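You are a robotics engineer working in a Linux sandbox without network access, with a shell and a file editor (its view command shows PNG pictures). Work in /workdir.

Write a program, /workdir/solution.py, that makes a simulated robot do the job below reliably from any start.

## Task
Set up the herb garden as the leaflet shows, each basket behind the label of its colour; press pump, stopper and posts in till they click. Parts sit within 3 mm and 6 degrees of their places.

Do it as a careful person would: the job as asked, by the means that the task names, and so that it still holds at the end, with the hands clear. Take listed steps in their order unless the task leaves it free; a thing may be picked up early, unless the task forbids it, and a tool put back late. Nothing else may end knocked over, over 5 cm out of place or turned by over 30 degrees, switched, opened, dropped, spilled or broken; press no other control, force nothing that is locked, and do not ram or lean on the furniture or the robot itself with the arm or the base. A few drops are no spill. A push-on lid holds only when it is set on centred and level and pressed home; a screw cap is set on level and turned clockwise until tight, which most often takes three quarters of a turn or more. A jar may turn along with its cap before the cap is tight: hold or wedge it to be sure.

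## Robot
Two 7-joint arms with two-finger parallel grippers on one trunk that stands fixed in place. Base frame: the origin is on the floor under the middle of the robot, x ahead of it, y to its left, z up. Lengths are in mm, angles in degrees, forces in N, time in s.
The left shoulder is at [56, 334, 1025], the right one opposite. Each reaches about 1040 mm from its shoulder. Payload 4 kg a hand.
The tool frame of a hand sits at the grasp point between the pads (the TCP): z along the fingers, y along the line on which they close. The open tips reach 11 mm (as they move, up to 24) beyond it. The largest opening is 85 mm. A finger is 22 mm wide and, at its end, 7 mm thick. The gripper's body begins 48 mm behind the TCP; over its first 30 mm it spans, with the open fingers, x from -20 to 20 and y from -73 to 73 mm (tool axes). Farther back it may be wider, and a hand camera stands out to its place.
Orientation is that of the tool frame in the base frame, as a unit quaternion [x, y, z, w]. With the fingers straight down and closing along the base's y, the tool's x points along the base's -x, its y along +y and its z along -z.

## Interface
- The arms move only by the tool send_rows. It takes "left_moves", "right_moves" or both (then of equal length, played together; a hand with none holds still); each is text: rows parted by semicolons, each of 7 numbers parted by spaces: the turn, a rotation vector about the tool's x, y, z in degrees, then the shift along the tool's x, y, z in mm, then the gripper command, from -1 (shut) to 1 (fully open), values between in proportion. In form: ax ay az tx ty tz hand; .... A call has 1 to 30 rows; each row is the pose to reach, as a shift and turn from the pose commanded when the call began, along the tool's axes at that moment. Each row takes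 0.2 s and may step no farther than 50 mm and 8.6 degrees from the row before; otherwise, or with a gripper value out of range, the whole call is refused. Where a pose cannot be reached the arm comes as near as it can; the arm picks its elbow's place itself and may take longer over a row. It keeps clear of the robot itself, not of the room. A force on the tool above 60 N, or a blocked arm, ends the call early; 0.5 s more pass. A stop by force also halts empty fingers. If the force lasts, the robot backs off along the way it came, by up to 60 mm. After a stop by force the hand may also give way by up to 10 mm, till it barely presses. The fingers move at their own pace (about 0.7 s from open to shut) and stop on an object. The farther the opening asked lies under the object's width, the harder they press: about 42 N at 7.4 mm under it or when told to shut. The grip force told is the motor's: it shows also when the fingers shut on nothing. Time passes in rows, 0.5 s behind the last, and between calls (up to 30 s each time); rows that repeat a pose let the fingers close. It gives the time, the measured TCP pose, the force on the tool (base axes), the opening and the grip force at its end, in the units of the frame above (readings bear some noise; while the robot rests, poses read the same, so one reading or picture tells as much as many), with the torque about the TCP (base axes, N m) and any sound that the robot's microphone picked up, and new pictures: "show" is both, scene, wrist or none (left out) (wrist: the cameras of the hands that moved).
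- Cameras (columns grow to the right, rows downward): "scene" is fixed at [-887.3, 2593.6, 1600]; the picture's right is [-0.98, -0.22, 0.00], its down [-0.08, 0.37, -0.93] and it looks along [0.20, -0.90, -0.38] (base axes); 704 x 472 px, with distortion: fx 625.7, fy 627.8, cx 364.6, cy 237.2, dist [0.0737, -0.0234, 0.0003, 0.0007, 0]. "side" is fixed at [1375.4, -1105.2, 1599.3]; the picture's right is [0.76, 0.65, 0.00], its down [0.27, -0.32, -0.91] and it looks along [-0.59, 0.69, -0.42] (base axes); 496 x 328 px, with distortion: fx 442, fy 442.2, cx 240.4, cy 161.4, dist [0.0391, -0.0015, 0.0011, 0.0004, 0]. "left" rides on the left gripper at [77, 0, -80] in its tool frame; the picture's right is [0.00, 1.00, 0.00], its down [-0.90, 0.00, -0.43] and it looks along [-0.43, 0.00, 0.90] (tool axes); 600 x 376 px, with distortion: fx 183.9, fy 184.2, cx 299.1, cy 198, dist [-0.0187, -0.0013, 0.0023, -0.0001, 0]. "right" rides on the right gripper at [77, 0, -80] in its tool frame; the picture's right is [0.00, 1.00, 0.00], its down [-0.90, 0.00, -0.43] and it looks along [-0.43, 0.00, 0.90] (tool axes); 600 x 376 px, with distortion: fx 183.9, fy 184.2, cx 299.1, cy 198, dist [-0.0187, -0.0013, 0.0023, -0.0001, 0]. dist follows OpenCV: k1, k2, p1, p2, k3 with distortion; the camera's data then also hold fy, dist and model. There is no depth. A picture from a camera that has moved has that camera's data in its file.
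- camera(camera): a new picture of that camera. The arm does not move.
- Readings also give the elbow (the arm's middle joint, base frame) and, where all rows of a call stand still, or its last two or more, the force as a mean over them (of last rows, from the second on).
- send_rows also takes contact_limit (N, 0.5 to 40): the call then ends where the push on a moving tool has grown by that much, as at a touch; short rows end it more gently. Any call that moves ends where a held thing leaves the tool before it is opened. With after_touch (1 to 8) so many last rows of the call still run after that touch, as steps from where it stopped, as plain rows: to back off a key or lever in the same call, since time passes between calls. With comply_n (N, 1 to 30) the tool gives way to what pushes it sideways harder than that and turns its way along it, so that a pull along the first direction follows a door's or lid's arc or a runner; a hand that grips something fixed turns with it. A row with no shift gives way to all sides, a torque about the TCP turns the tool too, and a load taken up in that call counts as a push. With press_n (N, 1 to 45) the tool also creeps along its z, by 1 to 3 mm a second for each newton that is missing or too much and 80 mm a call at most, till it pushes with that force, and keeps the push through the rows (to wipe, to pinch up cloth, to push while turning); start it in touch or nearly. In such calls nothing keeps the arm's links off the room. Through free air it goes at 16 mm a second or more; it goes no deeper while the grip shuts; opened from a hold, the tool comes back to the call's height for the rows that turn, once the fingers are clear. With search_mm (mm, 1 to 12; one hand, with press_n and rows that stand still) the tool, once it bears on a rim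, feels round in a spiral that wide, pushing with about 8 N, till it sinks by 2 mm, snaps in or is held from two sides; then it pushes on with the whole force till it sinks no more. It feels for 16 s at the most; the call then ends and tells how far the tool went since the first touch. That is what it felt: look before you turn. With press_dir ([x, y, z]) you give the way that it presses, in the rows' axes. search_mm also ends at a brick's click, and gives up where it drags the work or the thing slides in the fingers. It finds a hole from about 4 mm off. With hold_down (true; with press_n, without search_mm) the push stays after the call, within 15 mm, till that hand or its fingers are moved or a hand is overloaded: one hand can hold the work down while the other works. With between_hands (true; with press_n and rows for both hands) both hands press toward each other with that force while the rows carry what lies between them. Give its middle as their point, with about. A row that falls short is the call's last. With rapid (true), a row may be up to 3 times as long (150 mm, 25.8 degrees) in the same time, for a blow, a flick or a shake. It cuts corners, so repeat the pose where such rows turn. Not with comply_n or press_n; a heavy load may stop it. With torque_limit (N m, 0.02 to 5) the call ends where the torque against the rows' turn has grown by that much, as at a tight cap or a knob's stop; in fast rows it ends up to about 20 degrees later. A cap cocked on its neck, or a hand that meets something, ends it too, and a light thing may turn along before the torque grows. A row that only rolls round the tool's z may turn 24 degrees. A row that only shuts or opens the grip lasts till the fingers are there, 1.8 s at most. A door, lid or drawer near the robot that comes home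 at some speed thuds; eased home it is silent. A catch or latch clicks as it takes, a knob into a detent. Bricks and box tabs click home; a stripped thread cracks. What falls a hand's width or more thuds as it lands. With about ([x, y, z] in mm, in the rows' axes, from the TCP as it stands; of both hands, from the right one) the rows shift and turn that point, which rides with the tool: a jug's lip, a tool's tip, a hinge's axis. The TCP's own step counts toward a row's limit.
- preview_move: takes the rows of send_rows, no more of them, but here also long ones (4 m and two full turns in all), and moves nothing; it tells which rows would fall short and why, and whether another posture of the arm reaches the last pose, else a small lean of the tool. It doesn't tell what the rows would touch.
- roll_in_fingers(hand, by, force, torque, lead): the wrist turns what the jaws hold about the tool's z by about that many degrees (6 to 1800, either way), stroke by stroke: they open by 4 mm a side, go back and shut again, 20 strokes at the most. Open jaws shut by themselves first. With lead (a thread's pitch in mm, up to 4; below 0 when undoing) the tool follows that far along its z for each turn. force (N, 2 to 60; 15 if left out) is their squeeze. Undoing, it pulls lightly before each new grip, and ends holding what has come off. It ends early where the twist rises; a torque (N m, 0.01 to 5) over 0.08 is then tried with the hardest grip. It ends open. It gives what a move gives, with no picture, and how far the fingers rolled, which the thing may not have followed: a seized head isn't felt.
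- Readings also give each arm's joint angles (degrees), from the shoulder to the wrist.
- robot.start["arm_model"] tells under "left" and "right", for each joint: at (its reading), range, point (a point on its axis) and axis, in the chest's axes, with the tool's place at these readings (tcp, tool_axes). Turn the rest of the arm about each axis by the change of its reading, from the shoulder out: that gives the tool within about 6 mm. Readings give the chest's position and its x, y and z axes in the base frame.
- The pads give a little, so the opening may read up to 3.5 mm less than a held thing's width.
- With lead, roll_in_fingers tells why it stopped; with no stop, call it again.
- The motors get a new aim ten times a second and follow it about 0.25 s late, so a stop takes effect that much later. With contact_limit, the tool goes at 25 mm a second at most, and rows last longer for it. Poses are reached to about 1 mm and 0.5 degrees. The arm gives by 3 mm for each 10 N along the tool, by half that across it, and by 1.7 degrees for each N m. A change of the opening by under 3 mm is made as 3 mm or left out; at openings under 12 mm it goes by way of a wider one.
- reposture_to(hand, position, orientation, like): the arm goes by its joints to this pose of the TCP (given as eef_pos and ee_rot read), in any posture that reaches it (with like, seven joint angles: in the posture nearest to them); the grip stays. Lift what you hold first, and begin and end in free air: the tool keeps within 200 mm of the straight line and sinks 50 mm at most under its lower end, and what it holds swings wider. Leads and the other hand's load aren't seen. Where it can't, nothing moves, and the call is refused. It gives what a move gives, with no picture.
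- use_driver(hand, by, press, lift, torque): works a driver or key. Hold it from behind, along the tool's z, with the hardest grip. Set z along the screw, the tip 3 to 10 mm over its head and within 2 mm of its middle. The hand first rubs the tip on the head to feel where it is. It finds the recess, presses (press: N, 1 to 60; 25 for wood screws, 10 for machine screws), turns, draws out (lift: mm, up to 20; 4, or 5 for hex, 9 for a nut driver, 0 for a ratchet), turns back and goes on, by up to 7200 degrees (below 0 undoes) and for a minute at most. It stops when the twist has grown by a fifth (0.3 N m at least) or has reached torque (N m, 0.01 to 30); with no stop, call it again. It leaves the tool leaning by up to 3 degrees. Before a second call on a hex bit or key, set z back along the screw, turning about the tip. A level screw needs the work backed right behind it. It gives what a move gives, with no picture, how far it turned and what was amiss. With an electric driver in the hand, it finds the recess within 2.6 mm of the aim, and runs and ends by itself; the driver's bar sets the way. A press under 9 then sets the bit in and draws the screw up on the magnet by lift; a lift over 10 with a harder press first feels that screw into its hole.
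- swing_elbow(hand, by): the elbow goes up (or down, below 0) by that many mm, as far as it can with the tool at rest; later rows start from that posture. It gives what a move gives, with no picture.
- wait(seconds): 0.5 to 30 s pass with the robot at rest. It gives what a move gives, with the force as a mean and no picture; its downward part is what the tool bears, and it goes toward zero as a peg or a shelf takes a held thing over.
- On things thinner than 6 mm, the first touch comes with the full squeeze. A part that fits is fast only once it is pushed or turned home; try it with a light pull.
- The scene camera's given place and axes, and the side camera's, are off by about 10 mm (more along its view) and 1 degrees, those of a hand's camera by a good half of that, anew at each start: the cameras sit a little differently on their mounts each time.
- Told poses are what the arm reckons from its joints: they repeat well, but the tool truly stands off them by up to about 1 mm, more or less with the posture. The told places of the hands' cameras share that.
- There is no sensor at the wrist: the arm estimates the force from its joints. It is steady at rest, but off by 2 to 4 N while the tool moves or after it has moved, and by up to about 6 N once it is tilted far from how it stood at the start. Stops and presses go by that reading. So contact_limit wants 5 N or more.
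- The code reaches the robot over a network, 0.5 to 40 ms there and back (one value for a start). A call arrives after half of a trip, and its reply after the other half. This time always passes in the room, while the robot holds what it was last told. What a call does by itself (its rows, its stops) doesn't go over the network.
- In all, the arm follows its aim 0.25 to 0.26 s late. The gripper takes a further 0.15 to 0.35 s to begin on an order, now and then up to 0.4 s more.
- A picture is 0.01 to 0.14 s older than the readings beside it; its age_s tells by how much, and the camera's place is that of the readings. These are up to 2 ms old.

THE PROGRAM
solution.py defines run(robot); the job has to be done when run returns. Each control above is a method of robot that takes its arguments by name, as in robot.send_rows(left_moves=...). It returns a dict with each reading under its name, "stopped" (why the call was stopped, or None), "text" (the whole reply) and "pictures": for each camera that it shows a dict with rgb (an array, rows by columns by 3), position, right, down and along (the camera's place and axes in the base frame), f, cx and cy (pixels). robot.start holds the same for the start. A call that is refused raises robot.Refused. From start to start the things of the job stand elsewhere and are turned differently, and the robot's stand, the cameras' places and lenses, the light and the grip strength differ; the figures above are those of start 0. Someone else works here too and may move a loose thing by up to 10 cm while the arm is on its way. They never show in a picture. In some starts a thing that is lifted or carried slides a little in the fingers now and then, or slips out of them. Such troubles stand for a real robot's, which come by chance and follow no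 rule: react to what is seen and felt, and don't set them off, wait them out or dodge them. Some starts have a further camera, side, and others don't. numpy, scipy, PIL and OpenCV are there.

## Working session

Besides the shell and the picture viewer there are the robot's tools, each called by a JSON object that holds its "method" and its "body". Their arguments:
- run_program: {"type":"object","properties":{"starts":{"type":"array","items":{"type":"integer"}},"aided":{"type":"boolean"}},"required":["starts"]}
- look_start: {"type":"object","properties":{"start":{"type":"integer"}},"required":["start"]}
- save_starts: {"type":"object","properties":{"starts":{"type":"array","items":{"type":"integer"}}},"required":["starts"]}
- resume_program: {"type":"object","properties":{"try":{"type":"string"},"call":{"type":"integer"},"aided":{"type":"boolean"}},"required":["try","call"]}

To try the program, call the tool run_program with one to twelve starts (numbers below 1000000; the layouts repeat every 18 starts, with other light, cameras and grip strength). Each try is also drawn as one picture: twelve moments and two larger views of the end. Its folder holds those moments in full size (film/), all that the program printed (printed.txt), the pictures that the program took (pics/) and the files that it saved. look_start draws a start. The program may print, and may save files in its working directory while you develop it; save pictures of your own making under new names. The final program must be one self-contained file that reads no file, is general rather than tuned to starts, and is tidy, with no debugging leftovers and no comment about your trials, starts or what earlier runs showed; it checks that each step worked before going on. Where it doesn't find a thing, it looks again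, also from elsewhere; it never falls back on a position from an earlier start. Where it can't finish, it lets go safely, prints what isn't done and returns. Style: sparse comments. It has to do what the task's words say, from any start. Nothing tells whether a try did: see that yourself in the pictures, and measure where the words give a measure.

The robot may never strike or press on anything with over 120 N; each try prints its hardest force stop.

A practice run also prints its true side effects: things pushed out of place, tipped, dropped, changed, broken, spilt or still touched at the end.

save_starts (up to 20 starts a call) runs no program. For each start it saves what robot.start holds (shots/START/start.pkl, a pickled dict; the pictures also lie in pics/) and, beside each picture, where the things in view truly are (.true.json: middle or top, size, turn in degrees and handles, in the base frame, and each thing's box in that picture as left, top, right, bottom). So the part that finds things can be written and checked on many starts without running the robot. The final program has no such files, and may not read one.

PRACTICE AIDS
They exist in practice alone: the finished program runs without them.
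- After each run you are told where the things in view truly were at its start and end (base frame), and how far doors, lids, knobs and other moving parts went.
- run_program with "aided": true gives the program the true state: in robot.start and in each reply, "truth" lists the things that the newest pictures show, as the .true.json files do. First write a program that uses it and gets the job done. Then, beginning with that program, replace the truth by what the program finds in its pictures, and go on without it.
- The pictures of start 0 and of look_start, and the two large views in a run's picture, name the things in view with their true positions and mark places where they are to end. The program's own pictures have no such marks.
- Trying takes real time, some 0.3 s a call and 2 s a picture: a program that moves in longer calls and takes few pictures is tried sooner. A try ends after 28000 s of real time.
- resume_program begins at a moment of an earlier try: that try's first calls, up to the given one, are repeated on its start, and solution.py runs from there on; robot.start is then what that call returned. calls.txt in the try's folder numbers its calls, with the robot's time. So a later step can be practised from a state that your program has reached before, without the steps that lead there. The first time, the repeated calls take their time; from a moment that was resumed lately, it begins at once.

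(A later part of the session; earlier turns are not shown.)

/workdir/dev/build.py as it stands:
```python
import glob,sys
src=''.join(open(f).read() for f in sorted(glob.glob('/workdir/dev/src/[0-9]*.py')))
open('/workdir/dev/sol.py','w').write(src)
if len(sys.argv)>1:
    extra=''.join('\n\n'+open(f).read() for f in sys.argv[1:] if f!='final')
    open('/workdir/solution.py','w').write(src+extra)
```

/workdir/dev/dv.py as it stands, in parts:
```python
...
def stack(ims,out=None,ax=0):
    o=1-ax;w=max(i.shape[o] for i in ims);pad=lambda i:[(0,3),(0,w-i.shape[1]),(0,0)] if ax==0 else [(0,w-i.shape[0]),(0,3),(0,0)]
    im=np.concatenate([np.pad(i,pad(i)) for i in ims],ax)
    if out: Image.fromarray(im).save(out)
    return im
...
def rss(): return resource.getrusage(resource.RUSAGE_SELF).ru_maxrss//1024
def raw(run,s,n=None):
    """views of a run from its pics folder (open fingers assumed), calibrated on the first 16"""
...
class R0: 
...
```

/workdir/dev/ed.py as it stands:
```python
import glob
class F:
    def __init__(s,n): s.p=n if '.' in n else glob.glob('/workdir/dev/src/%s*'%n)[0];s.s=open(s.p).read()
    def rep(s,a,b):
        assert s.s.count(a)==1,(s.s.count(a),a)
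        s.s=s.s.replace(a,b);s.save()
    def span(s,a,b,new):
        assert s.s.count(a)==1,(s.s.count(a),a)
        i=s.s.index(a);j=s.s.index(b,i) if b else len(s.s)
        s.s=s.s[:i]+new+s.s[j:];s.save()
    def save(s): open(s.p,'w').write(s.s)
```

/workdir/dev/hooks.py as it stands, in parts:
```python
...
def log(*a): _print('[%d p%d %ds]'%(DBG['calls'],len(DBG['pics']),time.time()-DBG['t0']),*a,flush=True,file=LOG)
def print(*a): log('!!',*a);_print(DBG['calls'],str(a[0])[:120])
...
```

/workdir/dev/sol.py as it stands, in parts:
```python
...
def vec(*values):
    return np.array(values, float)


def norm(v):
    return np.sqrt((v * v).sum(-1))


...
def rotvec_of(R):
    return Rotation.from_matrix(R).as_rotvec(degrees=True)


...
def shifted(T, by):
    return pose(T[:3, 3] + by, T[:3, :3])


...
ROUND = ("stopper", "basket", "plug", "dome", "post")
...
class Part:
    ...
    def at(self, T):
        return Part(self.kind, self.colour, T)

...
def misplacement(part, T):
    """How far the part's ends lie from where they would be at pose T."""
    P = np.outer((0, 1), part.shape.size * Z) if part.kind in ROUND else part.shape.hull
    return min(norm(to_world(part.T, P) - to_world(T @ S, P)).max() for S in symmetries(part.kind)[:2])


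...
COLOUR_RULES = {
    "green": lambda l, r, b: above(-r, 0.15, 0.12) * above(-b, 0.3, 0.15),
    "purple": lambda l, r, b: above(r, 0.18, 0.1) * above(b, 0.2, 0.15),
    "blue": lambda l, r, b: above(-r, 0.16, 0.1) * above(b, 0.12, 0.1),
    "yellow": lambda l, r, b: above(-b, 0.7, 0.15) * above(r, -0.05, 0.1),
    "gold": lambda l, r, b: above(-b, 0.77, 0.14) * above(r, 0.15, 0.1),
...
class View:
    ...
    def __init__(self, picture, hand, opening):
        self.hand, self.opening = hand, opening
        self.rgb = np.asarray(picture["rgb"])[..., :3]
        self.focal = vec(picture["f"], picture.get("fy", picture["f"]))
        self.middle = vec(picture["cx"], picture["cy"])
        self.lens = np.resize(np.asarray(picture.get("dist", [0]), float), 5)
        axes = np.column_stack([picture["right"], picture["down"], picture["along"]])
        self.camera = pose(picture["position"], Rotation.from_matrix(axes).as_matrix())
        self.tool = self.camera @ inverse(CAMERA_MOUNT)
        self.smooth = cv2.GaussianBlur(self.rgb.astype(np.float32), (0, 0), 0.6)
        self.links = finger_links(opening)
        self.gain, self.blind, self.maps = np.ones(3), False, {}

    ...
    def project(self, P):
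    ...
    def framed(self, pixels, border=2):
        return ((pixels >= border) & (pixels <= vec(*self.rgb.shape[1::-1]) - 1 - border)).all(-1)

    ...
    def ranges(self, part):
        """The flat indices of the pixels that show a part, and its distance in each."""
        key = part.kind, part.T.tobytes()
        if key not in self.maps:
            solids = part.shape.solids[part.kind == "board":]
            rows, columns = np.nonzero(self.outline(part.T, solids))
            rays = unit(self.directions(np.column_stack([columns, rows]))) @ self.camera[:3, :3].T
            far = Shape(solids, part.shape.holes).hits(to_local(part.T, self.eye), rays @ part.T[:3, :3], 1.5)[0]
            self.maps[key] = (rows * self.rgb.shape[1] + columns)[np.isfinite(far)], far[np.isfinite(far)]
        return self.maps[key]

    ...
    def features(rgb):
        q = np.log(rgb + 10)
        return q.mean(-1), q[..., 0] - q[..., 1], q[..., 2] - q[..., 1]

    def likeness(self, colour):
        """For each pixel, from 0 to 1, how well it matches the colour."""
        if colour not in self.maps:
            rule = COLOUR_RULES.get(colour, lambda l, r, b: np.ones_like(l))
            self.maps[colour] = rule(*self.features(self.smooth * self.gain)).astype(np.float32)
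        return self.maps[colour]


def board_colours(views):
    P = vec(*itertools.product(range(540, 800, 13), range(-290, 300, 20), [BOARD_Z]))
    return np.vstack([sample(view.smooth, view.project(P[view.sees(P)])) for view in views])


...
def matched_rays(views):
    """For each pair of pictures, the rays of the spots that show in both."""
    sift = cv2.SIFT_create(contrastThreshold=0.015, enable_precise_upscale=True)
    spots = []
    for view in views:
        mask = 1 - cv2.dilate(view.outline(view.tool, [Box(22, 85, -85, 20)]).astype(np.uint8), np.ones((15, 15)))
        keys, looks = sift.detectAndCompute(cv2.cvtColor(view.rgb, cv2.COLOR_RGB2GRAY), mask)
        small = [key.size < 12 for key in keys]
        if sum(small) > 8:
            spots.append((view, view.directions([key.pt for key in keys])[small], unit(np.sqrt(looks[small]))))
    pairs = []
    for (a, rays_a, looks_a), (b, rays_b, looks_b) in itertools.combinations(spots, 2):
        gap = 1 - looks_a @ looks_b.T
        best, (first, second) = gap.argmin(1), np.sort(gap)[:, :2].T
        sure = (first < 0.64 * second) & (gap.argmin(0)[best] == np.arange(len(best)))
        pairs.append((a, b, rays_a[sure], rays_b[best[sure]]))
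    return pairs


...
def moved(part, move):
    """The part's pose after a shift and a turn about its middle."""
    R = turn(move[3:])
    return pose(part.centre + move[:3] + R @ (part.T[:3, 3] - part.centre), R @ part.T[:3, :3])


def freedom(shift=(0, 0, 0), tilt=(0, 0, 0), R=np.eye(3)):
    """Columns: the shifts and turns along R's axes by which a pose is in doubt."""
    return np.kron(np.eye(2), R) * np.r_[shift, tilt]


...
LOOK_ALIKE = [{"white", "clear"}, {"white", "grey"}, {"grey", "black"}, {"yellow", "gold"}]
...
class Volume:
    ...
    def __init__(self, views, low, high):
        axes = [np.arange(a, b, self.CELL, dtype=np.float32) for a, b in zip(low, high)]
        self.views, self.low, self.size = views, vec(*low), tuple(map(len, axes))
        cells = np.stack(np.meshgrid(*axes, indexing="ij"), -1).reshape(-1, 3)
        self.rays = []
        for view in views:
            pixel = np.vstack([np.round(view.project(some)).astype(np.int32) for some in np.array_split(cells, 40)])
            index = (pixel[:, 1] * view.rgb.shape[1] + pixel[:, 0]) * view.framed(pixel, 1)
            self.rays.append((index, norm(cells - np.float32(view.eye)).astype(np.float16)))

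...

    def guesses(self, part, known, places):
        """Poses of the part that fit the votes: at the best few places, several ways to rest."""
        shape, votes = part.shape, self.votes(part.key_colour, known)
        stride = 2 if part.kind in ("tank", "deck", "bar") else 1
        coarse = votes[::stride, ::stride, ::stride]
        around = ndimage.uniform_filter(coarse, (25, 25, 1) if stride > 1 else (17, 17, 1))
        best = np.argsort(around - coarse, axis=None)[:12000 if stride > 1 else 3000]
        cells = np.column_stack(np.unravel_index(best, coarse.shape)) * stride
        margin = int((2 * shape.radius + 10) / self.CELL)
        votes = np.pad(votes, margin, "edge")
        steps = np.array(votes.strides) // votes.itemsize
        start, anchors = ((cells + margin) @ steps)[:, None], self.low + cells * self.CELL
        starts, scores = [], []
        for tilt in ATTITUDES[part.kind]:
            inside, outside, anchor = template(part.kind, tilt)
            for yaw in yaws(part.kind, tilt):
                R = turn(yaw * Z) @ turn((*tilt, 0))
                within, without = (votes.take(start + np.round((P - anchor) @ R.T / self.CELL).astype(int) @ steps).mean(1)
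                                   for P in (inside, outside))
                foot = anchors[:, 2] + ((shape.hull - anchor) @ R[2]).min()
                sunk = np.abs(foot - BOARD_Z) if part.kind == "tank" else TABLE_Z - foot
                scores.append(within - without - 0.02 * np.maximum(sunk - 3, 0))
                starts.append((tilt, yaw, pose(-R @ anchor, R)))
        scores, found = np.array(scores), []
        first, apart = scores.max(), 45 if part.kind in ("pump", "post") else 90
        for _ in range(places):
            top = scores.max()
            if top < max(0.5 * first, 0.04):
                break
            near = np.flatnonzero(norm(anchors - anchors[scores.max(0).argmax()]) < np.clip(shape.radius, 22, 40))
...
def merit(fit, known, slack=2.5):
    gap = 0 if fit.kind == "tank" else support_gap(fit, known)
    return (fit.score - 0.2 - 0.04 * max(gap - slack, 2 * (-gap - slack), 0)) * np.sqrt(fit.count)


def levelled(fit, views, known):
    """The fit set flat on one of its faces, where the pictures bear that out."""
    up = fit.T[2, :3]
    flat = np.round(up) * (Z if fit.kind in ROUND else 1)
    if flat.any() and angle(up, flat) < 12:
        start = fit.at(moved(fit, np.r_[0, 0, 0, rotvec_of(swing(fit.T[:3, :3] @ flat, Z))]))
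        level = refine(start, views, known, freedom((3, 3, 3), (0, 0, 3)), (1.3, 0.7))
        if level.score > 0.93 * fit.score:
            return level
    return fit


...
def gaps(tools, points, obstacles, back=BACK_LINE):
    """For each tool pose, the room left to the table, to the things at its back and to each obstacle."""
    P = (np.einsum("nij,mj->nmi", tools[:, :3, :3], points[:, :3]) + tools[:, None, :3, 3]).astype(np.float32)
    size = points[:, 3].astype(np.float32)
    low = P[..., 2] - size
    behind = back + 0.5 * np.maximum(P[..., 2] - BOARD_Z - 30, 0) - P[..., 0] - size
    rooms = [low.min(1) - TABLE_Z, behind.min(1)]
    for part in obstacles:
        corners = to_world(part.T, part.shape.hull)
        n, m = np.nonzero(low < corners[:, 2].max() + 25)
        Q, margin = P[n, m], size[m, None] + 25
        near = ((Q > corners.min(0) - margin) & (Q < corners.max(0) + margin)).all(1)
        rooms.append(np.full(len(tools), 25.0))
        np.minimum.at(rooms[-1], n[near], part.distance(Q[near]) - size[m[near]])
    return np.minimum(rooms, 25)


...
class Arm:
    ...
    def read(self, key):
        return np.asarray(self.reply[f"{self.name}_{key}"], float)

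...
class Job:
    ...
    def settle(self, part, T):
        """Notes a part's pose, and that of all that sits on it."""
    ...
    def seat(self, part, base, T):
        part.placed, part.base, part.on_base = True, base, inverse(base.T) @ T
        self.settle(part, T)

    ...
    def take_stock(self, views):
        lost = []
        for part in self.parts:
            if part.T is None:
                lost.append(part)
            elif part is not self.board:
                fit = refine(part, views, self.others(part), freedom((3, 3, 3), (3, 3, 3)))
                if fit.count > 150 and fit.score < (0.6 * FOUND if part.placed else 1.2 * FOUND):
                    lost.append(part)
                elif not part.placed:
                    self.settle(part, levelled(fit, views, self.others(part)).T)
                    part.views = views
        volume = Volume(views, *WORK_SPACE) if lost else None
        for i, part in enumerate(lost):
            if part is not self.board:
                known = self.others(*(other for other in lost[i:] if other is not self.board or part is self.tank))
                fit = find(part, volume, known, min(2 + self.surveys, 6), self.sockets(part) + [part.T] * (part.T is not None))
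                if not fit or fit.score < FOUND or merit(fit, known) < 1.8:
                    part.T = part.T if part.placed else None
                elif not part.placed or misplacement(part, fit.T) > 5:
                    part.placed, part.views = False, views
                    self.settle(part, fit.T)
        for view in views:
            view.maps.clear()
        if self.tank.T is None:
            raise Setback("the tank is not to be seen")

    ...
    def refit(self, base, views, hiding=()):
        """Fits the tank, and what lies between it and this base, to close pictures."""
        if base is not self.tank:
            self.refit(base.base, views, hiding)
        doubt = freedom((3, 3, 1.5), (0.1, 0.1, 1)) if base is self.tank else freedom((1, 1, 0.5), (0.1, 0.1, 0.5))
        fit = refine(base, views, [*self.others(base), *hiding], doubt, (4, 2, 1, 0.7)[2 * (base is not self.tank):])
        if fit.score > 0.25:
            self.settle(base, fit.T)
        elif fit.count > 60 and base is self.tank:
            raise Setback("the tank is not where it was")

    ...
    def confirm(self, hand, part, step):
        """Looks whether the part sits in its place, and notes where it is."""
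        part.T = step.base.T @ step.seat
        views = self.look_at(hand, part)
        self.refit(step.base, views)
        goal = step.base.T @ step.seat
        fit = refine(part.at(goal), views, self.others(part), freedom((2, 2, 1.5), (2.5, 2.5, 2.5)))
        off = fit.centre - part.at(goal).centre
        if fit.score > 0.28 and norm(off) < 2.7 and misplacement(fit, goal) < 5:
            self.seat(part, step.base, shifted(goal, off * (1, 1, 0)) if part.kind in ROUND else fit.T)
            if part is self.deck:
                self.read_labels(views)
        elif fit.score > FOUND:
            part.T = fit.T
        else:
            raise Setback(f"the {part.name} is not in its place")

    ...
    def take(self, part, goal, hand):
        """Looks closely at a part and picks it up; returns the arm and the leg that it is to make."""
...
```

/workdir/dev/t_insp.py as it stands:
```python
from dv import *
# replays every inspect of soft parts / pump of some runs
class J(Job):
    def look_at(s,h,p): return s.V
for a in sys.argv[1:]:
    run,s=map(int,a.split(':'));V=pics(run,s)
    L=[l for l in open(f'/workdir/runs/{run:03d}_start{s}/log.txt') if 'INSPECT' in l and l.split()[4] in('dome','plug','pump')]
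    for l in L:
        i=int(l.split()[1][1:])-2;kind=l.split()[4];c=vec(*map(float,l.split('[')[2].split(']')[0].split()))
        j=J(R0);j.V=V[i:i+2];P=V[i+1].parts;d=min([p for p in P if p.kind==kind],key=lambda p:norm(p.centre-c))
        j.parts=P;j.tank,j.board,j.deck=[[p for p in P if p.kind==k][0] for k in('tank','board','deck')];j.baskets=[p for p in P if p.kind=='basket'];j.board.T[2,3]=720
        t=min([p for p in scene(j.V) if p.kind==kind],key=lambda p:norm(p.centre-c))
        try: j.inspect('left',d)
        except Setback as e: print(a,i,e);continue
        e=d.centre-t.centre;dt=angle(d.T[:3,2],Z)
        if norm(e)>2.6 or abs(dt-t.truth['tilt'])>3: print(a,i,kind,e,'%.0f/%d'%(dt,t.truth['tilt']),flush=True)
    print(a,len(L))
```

View /workdir/tmp/a.png

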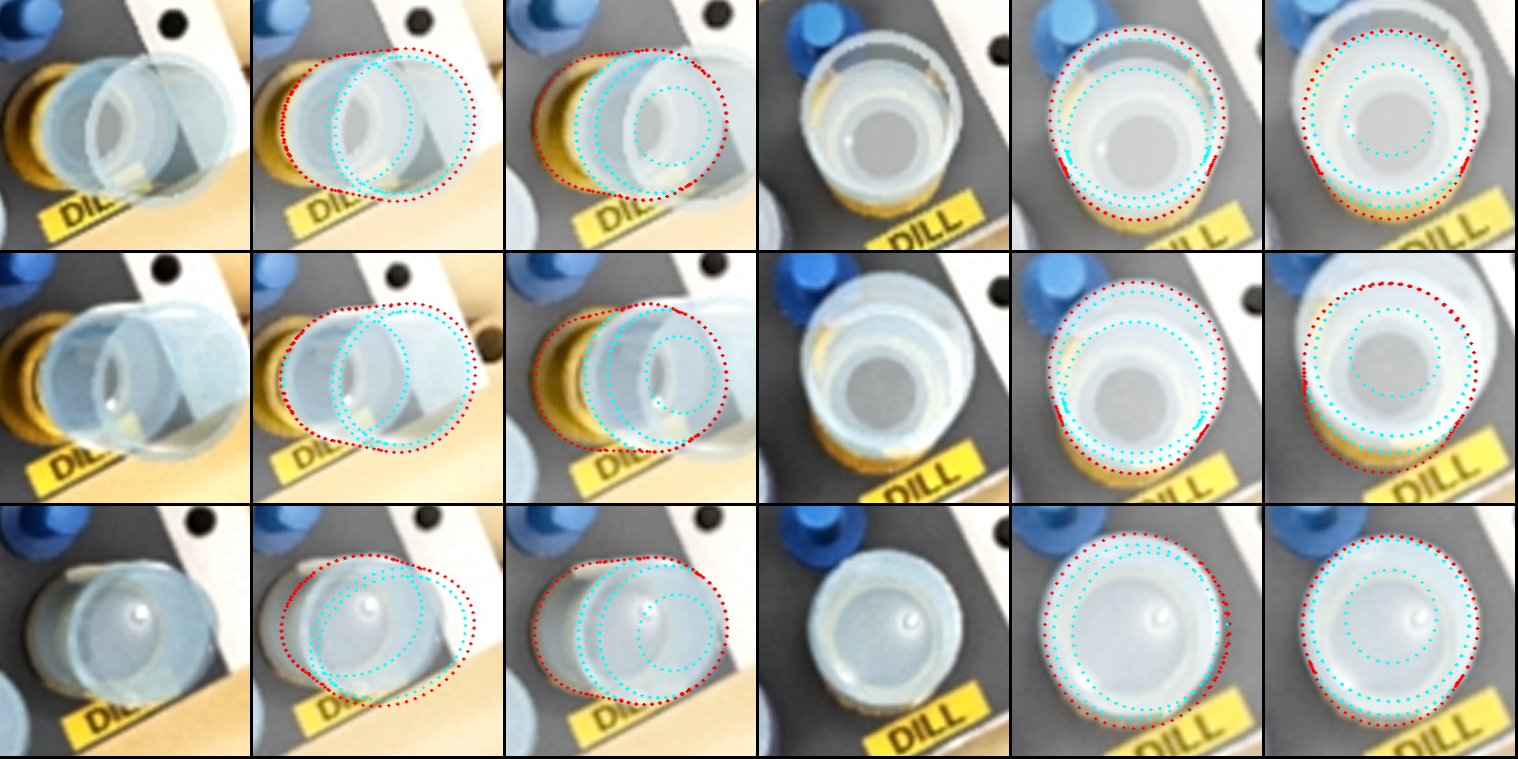

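```bash
cd /workdir/dev; python - <<'E'
from ed import F
f=F('55')
f.rep("    return max(fits, key=lambda fit: merit(fit, known), default=None)","    return max(fits, key=lambda fit: merit(fit, known) + (part.T is not None and misplacement(fit, part.T) < 5), default=None)")
import re,glob,collections
R=collections.defaultdict(list)
for p in glob.glob('/workdir/runs/0[23]*/log.txt'):
    for l in open(p):
        m=re.search(r'CONFIRM .* (True|False) \[(.*?)\] mis (\S+) (\w+) (\S+)/(\d+)',l)
        if m: R[m[4]].append((float(m[5]),m[1][0],float(m[3])))
for k,v in R.items(): print(k,len(v),sorted(v)[:4],'maxmis',sorted(x[2] for x in v)[-4:],[x for x in v if x[1]=='F'])
E
python t_insp.py 30:35 32:28
```

```text
deck 7 [(0.58, 'T', 1.1), (0.58, 'T', 1.6), (0.63, 'T', 1.3), (0.64, 'T', 1.0)] maxmis [1.3, 1.6, 1.6, 1.7] []
basket 21 [(0.58, 'T', 0.2), (0.58, 'T', 1.0), (0.59, 'T', 1.0), (0.6, 'T', 0.5)] maxmis [1.3, 1.7, 1.7, 1.8] []
plug 21 [(0.39, 'T', 1.2), (0.42, 'T', 1.0), (0.44, 'T', 0.8), (0.44, 'T', 1.3)] maxmis [1.4, 1.5, 1.6, 1.9] []
dome 20 [(0.77, 'T', 0.9), (0.79, 'T', 1.3), (0.8, 'T', 0.5), (0.8, 'T', 0.6)] maxmis [1.3, 1.4, 1.5, 1.6] []
bar 7 [(0.69, 'T', 0.8), (0.72, 'F', 6.8), (0.77, 'T', 1.1), (0.8, 'T', 3.9)] maxmis [2.5, 2.6, 3.9, 6.8] [(0.72, 'F', 6.8)]
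30:35 3
32:28 124 dome [ 0.16  2.66 -0.84] 0/0
32:28 13
```

```bash
cd /workdir/runs; grep -v -E " bear|grip " 029_start7/log.txt | tail -22 | cut -c1-200; grep -H "CONFIRM bar" */log.txt | cut -c1-170
```

```text
[571 p116 1159s]   inhand [-0.2 -0.1 -0.1] [-0.2  0.2 -0.1] post 0.65/126 TRUE[ 0.4 -1.  -0.2] tilt 1/0
[571 p116 1159s]   over tilt19 tw8 d669 [ 12  56 -29  48  26  61  -4] tank 0.89/47 err[ 0.6 -0.9 -0.8] tilt 0/0 yaw -90.0/-90
[573 p116 1165s]    down left 5.7 xy [0.5 0.3] load [-0.1 -3.4  4.6] w 14.9 
[581 p116 1190s]    stop None heard snap
[582 p116 1197s]    eased True [ 0.9 -2.3  0.1] [751.3 -37.3 895.6]
[593 p118 1212s] INSPECT bar left [570.3 354.5 738.8] err[ 0.3 -0.5 -1.2] tilt 0/0 yaw -90.2/-90 bar 0.76/1276
[598 p119 1222s]    down left -0.1 xy [-0.7 -0.7] load [0.4 2.5 0.3] w 64.0 
[601 p120 1229s]   picked c16 tilt40 tw109 d546 last w 43.9/44.0 f 40.1 [ 50  73  60  88 -22  52 -89] bar 0.91/547 TRUE[ 0.5 -0.4 -0.7] tilt 0/0
[606 p121 1251s]   inhand [-0.1 -0.  -0.1] [-0.1 -0.  -0. ] bar 0.81/460 TRUE[ 0.3  0.8 -0.4] tilt 0/0
[606 p121 1251s]   over tilt40 tw-86 d710 [  3  64  -2  28 -38  85  89] tank 0.37/21 err[ 0.3 -0.2 -0.9] tilt 0/0 yaw -90.0/-90
[609 p121 1261s]    down left 3.7 xy [ 0.2 -0.2] load [-1.2  1.3  8.4] w 43.9 
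[619 p123 1276s]   CONFIRM bar False [ 0.6  0.5 -5.1] mis 6.8 bar 0.72/1294 err[ 1.   2.3 -5.5] tilt 1/0 yaw -90.1/90
[625 p125 1281s] INSPECT bar left [753.8  84.7 907.6] err[ 0.8  0.7 -0.4] tilt 0/0 yaw -90.1/90 bar 0.86/1323
[630 p126 1289s]    down left -0.4 xy [0.6 0.6] load [-0.5 -1.4  0.1] w 64.0 
[633 p127 1297s]   picked c15 tilt40 tw-86 d711 last w 43.9/44.0 f 39.6 [  2  66  -4  32 -36  81  92] bar 0.87/531 TRUE[1.1 1.  0.5] tilt 0/0
[636 p128 1301s]   inhand [ 0.1 -0.   0.1] [ 0.  -0.1 -0.2] bar 0.82/458 TRUE[1.6 1.2 0.5] tilt 0/0
[636 p128 1301s]   over tilt40 tw-87 d710 [  2  65  -5  28 -36  85  89] tank 0.62/5 err[0.8 0.5 0. ] tilt 0/0 yaw -90.0/-90
[638 p128 1306s]    down left 3.1 xy [ 0.5 -0.2] load [ 0.1 -1.   4.6] w 43.9 
[648 p130 1321s]   CONFIRM bar True [ 0.5 -0.5 -1.2] mis 2.5 bar 0.85/1318 err[ 0.3  0.9 -1.4] tilt 1/0 yaw -89.9/90
[698 p146 1377s] stock [] ['OFF bar [760.1  84.5 906.2] 6', 'OFF post [758.2 203.9 847.3] 4'] steps left 0 
[700 p146 1385s] !! The herb garden is set up.
[700 p146 1385s] end cpu 121
029_start24/log.txt:[589 p118 1181s]   CONFIRM bar True [ 1.9  0.1 -0.5] mis 3.9 bar 0.80/1390 err[-0.1  0.4 -1.4] tilt 1/0 yaw -90.3/-90
029_start7/log.txt:[619 p123 1276s]   CONFIRM bar False [ 0.6  0.5 -5.1] mis 6.8 bar 0.72/1294 err[ 1.   2.3 -5.5] tilt 1/0 yaw -90.1/90
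029_start7/log.txt:[648 p130 1321s]   CONFIRM bar True [ 0.5 -0.5 -1.2] mis 2.5 bar 0.85/1318 err[ 0.3  0.9 -1.4] tilt 1/0 yaw -89.9/90
030_start35/log.txt:[179 p36 1453s]   CONFIRM bar True [0.2 0.4 0. ] mis 0.8 bar 0.69/1398 err[-1.1  1.5 -0.7] tilt 1/0 yaw -90.2/-90
032_start12/log.txt:[704 p157 1336s]   CONFIRM bar True [-0.6  0.5 -0.4] mis 1.1 bar 0.77/1394 err[-1.  -1.   0.1] tilt 0/0 yaw -90.3/90
032_start15/log.txt:[618 p138 1240s]   CONFIRM bar True [-0.9  0.7 -0.3] mis 2.6 bar 0.88/1381 err[-0.8 -0.8 -0.2] tilt 0/0 yaw -90.2/-90
032_start31/log.txt:[544 p113 1118s]   CONFIRM bar True [-0.5  0.6 -0.4] mis 1.6 bar 0.82/1327 err[ 0.3  0.1 -0.9] tilt 1/0 yaw -90.0/-90
```

```bash
cd /workdir/dev; python - <<'E'
from ed import F
f=F('80')
f.rep("freedom((3, 3, 1.5), (0.1, 0.1, 1)) if base is self.tank else freedom((1, 1, 0.5), (0.1, 0.1, 0.5))","freedom((3, 3, 1.5), Z) if base is self.tank else freedom((1, 1, 0.5), 0.5 * Z)")
f.rep('''        if fit.score > 0.28 and norm(off) < 2.7 and misplacement(fit, goal) < 5:
            self.seat(part, step.base, shifted(goal, off * (1, 1, 0)) if part.kind in ROUND else fit.T)
''','''        if fit.score > (0.6 if part.kind == "dome" else 0.28) and norm(off) < 2.7 and misplacement(fit, goal) < 5:
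            spin = rotvec_of(fit.T[:3, :3] @ goal[:3, :3].T)[2] * (part.kind not in ROUND)
            self.seat(part, step.base, moved(part.at(goal), vec(*off[:2], 0, 0, 0, spin)))
''')
f.rep('''        for view in views:
            view.maps.clear()
''','')
f.rep('''                    part.placed, part.views = False, views
                    self.settle(part, fit.T)
''','''                    part.placed, part.views = False, views
                    self.settle(part, fit.T)
''')
f=F('55')
f.rep("if level.score > 0.93 * fit.score:",'if level.score > 0.93 * fit.score or fit.kind == "tank":')
f.span('''        axes = [np.arange(a, b, self.CELL''','''    def guesses(self''','''        self.axes = [np.arange(a, b, self.CELL, dtype=np.float32) for a, b in zip(low, high)]
        self.views, self.low = views, vec(*low)
        self.pixels = np.zeros((len(views), *map(len, self.axes)), np.int32)
        for view, pixels in zip(views, self.pixels):
            for x, index in zip(self.axes[0], pixels):
                pixel = np.round(view.project(np.stack(np.broadcast_arrays(x, *np.ix_(*self.axes[1:])), -1)))
                index[:] = (pixel[..., 1] * view.rgb.shape[1] + pixel[..., 0]) * view.framed(pixel, 1)

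    def votes(self, colour, known):
        """For each cell, the share of the pictures that show the colour there."""
        yes, count = np.zeros((2, *self.pixels.shape[1:]), np.float32)
        for view, index in zip(self.views, self.pixels):
            free = np.where(view.fingers, 0, 9999).astype(np.float32).ravel()
            free[0] = 0
            for part in known:
                pixels, distance = view.ranges(part)
                alike = any(c == colour or {c, colour} in LOOK_ALIKE for c in part.colours)
                free[pixels] = 0 if alike else np.minimum(free[pixels], distance)
            seen = sum(np.ix_(*[(axis - np.float32(at)) ** 2 for axis, at in zip(self.axes, view.eye)])) < (free ** 2).take(index)
            yes += seen * view.likeness(colour).take(index)
            count += seen
        return yes / (count + 0.15 * len(self.views))

''')
f.rep('votes = np.pad(votes, margin, "edge")','votes = np.pad((255 * votes).astype(np.uint8), margin, "edge")')
f.rep("scores.append(within - without - 0.02 * np.maximum(sunk - 3, 0))","scores.append(np.float32((within - without) / 255 - 0.02 * np.maximum(sunk - 3, 0)))")
f=F('40')
f.rep("self.gain, self.blind, self.maps = np.ones(3), False, {}","self.gain, self.blind, self.masks, self.likenesses = np.ones(3), False, {}, {}")
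f.rep("if key not in self.maps:","if key not in self.masks:")
f.rep("self.maps[key] = (rows","self.masks[key] = (rows")
f.rep("return self.maps[key]","return self.masks[key]")
f.span('''        if colour not in self.maps:''','''

def board_colours''','''        if colour not in COLOUR_RULES:
            return np.ones((1, 1), np.float32)
        if colour not in self.likenesses:
            self.likenesses = dict(list(self.likenesses.items())[-1:])
            self.likenesses[colour] = COLOUR_RULES[colour](*self.features(self.smooth * np.float32(self.gain)))
        return self.likenesses[colour]
''')
f=F('60')
f.rep('''    P = (np.einsum("nij,mj->nmi", tools[:, :3, :3], points[:, :3]) + tools[:, None, :3, 3]).astype(np.float32)
    size = points[:, 3].astype(np.float32)
''','''    if len(tools) * len(points) > 200000:
        return np.hstack([gaps(some, points, obstacles, back) for some in np.array_split(tools, 2)])
    tools, points = np.float32(tools), np.float32(points)
    P, size = points[:, :3] @ tools[:, :3, :3].transpose(0, 2, 1) + tools[:, None, :3, 3], points[:, 3]
''')
E
cat > t_31.py <<'E'
from dv import *
print(rss())
V=raw(31,31,16);print(len(V),rss(),V[0].likeness('brown').dtype,V[0].likeness('black').dtype)
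j=Job(R0);j.surveys=1
_find=sol.find
def find2(part,vol,known,*a):
    r=rss();f=_find(part,vol,known,*a);print(part.name,r,rss(),end='; ');return f
sol.find=find2
j.take_stock(V[:16]);print(rss(),[p.name for p in j.parts if p.T is None])
E
time python t_31.py;  python - <<'E'
import sys;sys.argv=['x','11','13','7'];exec(open('t_plan.py').read());print(rss())
E
```

```text
93
16 223 float32 float64
tank 281 339; deck 339 348; bar 348 363; green basket 363 363; purple basket 363 363; yellow basket 363 363; pump 363 366; stopper 366 366; plug 366 366; plug 366 366; plug 366 366; dome 366 366; dome 366 366; dome 366 366; post 366 366; post 366 373; 373 []
499 [-20.0, -20.0, -20.0, -20.0, 27.0, 27.0] {'pump': 1292, 'deck': 298, 'stopper': 374, 'basket': 343, 'plug': 648, 'dome': 324, 'post': 451, 'bar': 749}
start 11 17 18s
   pump  [29 l tilt50 tw2 d334 > tilt-40 tw-158 d548 z875]
start 13 17 17s
   deck  [20 l tilt9 tw-86 d656 > tilt9 tw59 d684 z810] [9 l tilt19 tw-39 d628 > tilt20 tw21 d676 z869]
   plug  [27 r tilt25 tw-15 d678 > tilt24 tw7 d478 z791] [16 r tilt-5 tw5 d649 > tilt80 tw4 d469 z903]
start 7 17 74s
146
real	0m34.405s
user	0m35.359s
sys	0m0.420s
```

```bash
cd /workdir; ls dev dev/src; wc -l dev/src/*; ls runs | tail -20
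```

```text
dev:
ba.py
ba0.py
ba2.py
base0.py
base1.py
base2.py
build.py
colstat.py
cu.py
dv.py
e.py
e1.py
e2.py
e3.py
e4.py
e5.py
e6.py
ed.py
fing.py
fing2.py
fing3.py
hooks.py
meas.py
mkres.py
mont.py
res.py
slides.py
sol.py
src
t_12.py
t_15.py
t_28.py
t_31.py
t_a.py
t_brown.py
t_cal.py
t_exp.py
t_find.py
t_fit.py
t_insp.py
t_ov.py
t_ov2.py
t_plan.py
t_slide.py
t_stock.py
t_tune.py
x1.py

dev/src:
10_geometry.py
20_parts.py
30_hand.py
40_view.py
45_calibrate.py
50_fit.py
55_find.py
60_plan.py
70_arm.py
80_job.py
  202 dev/src/10_geometry.py
   88 dev/src/20_parts.py
   56 dev/src/30_hand.py
  159 dev/src/40_view.py
   71 dev/src/45_calibrate.py
   94 dev/src/50_fit.py
  162 dev/src/55_find.py
  227 dev/src/60_plan.py
  179 dev/src/70_arm.py
  447 dev/src/80_job.py
 1685 total
026_start3
027_start3
028_start3
029_start24
029_start31
029_start35
029_start7
030_start35
031_start11
031_start12
031_start15
031_start16
031_start2
031_start31
031_start5
031_start9
032_start12
032_start15
032_start28
032_start31
```

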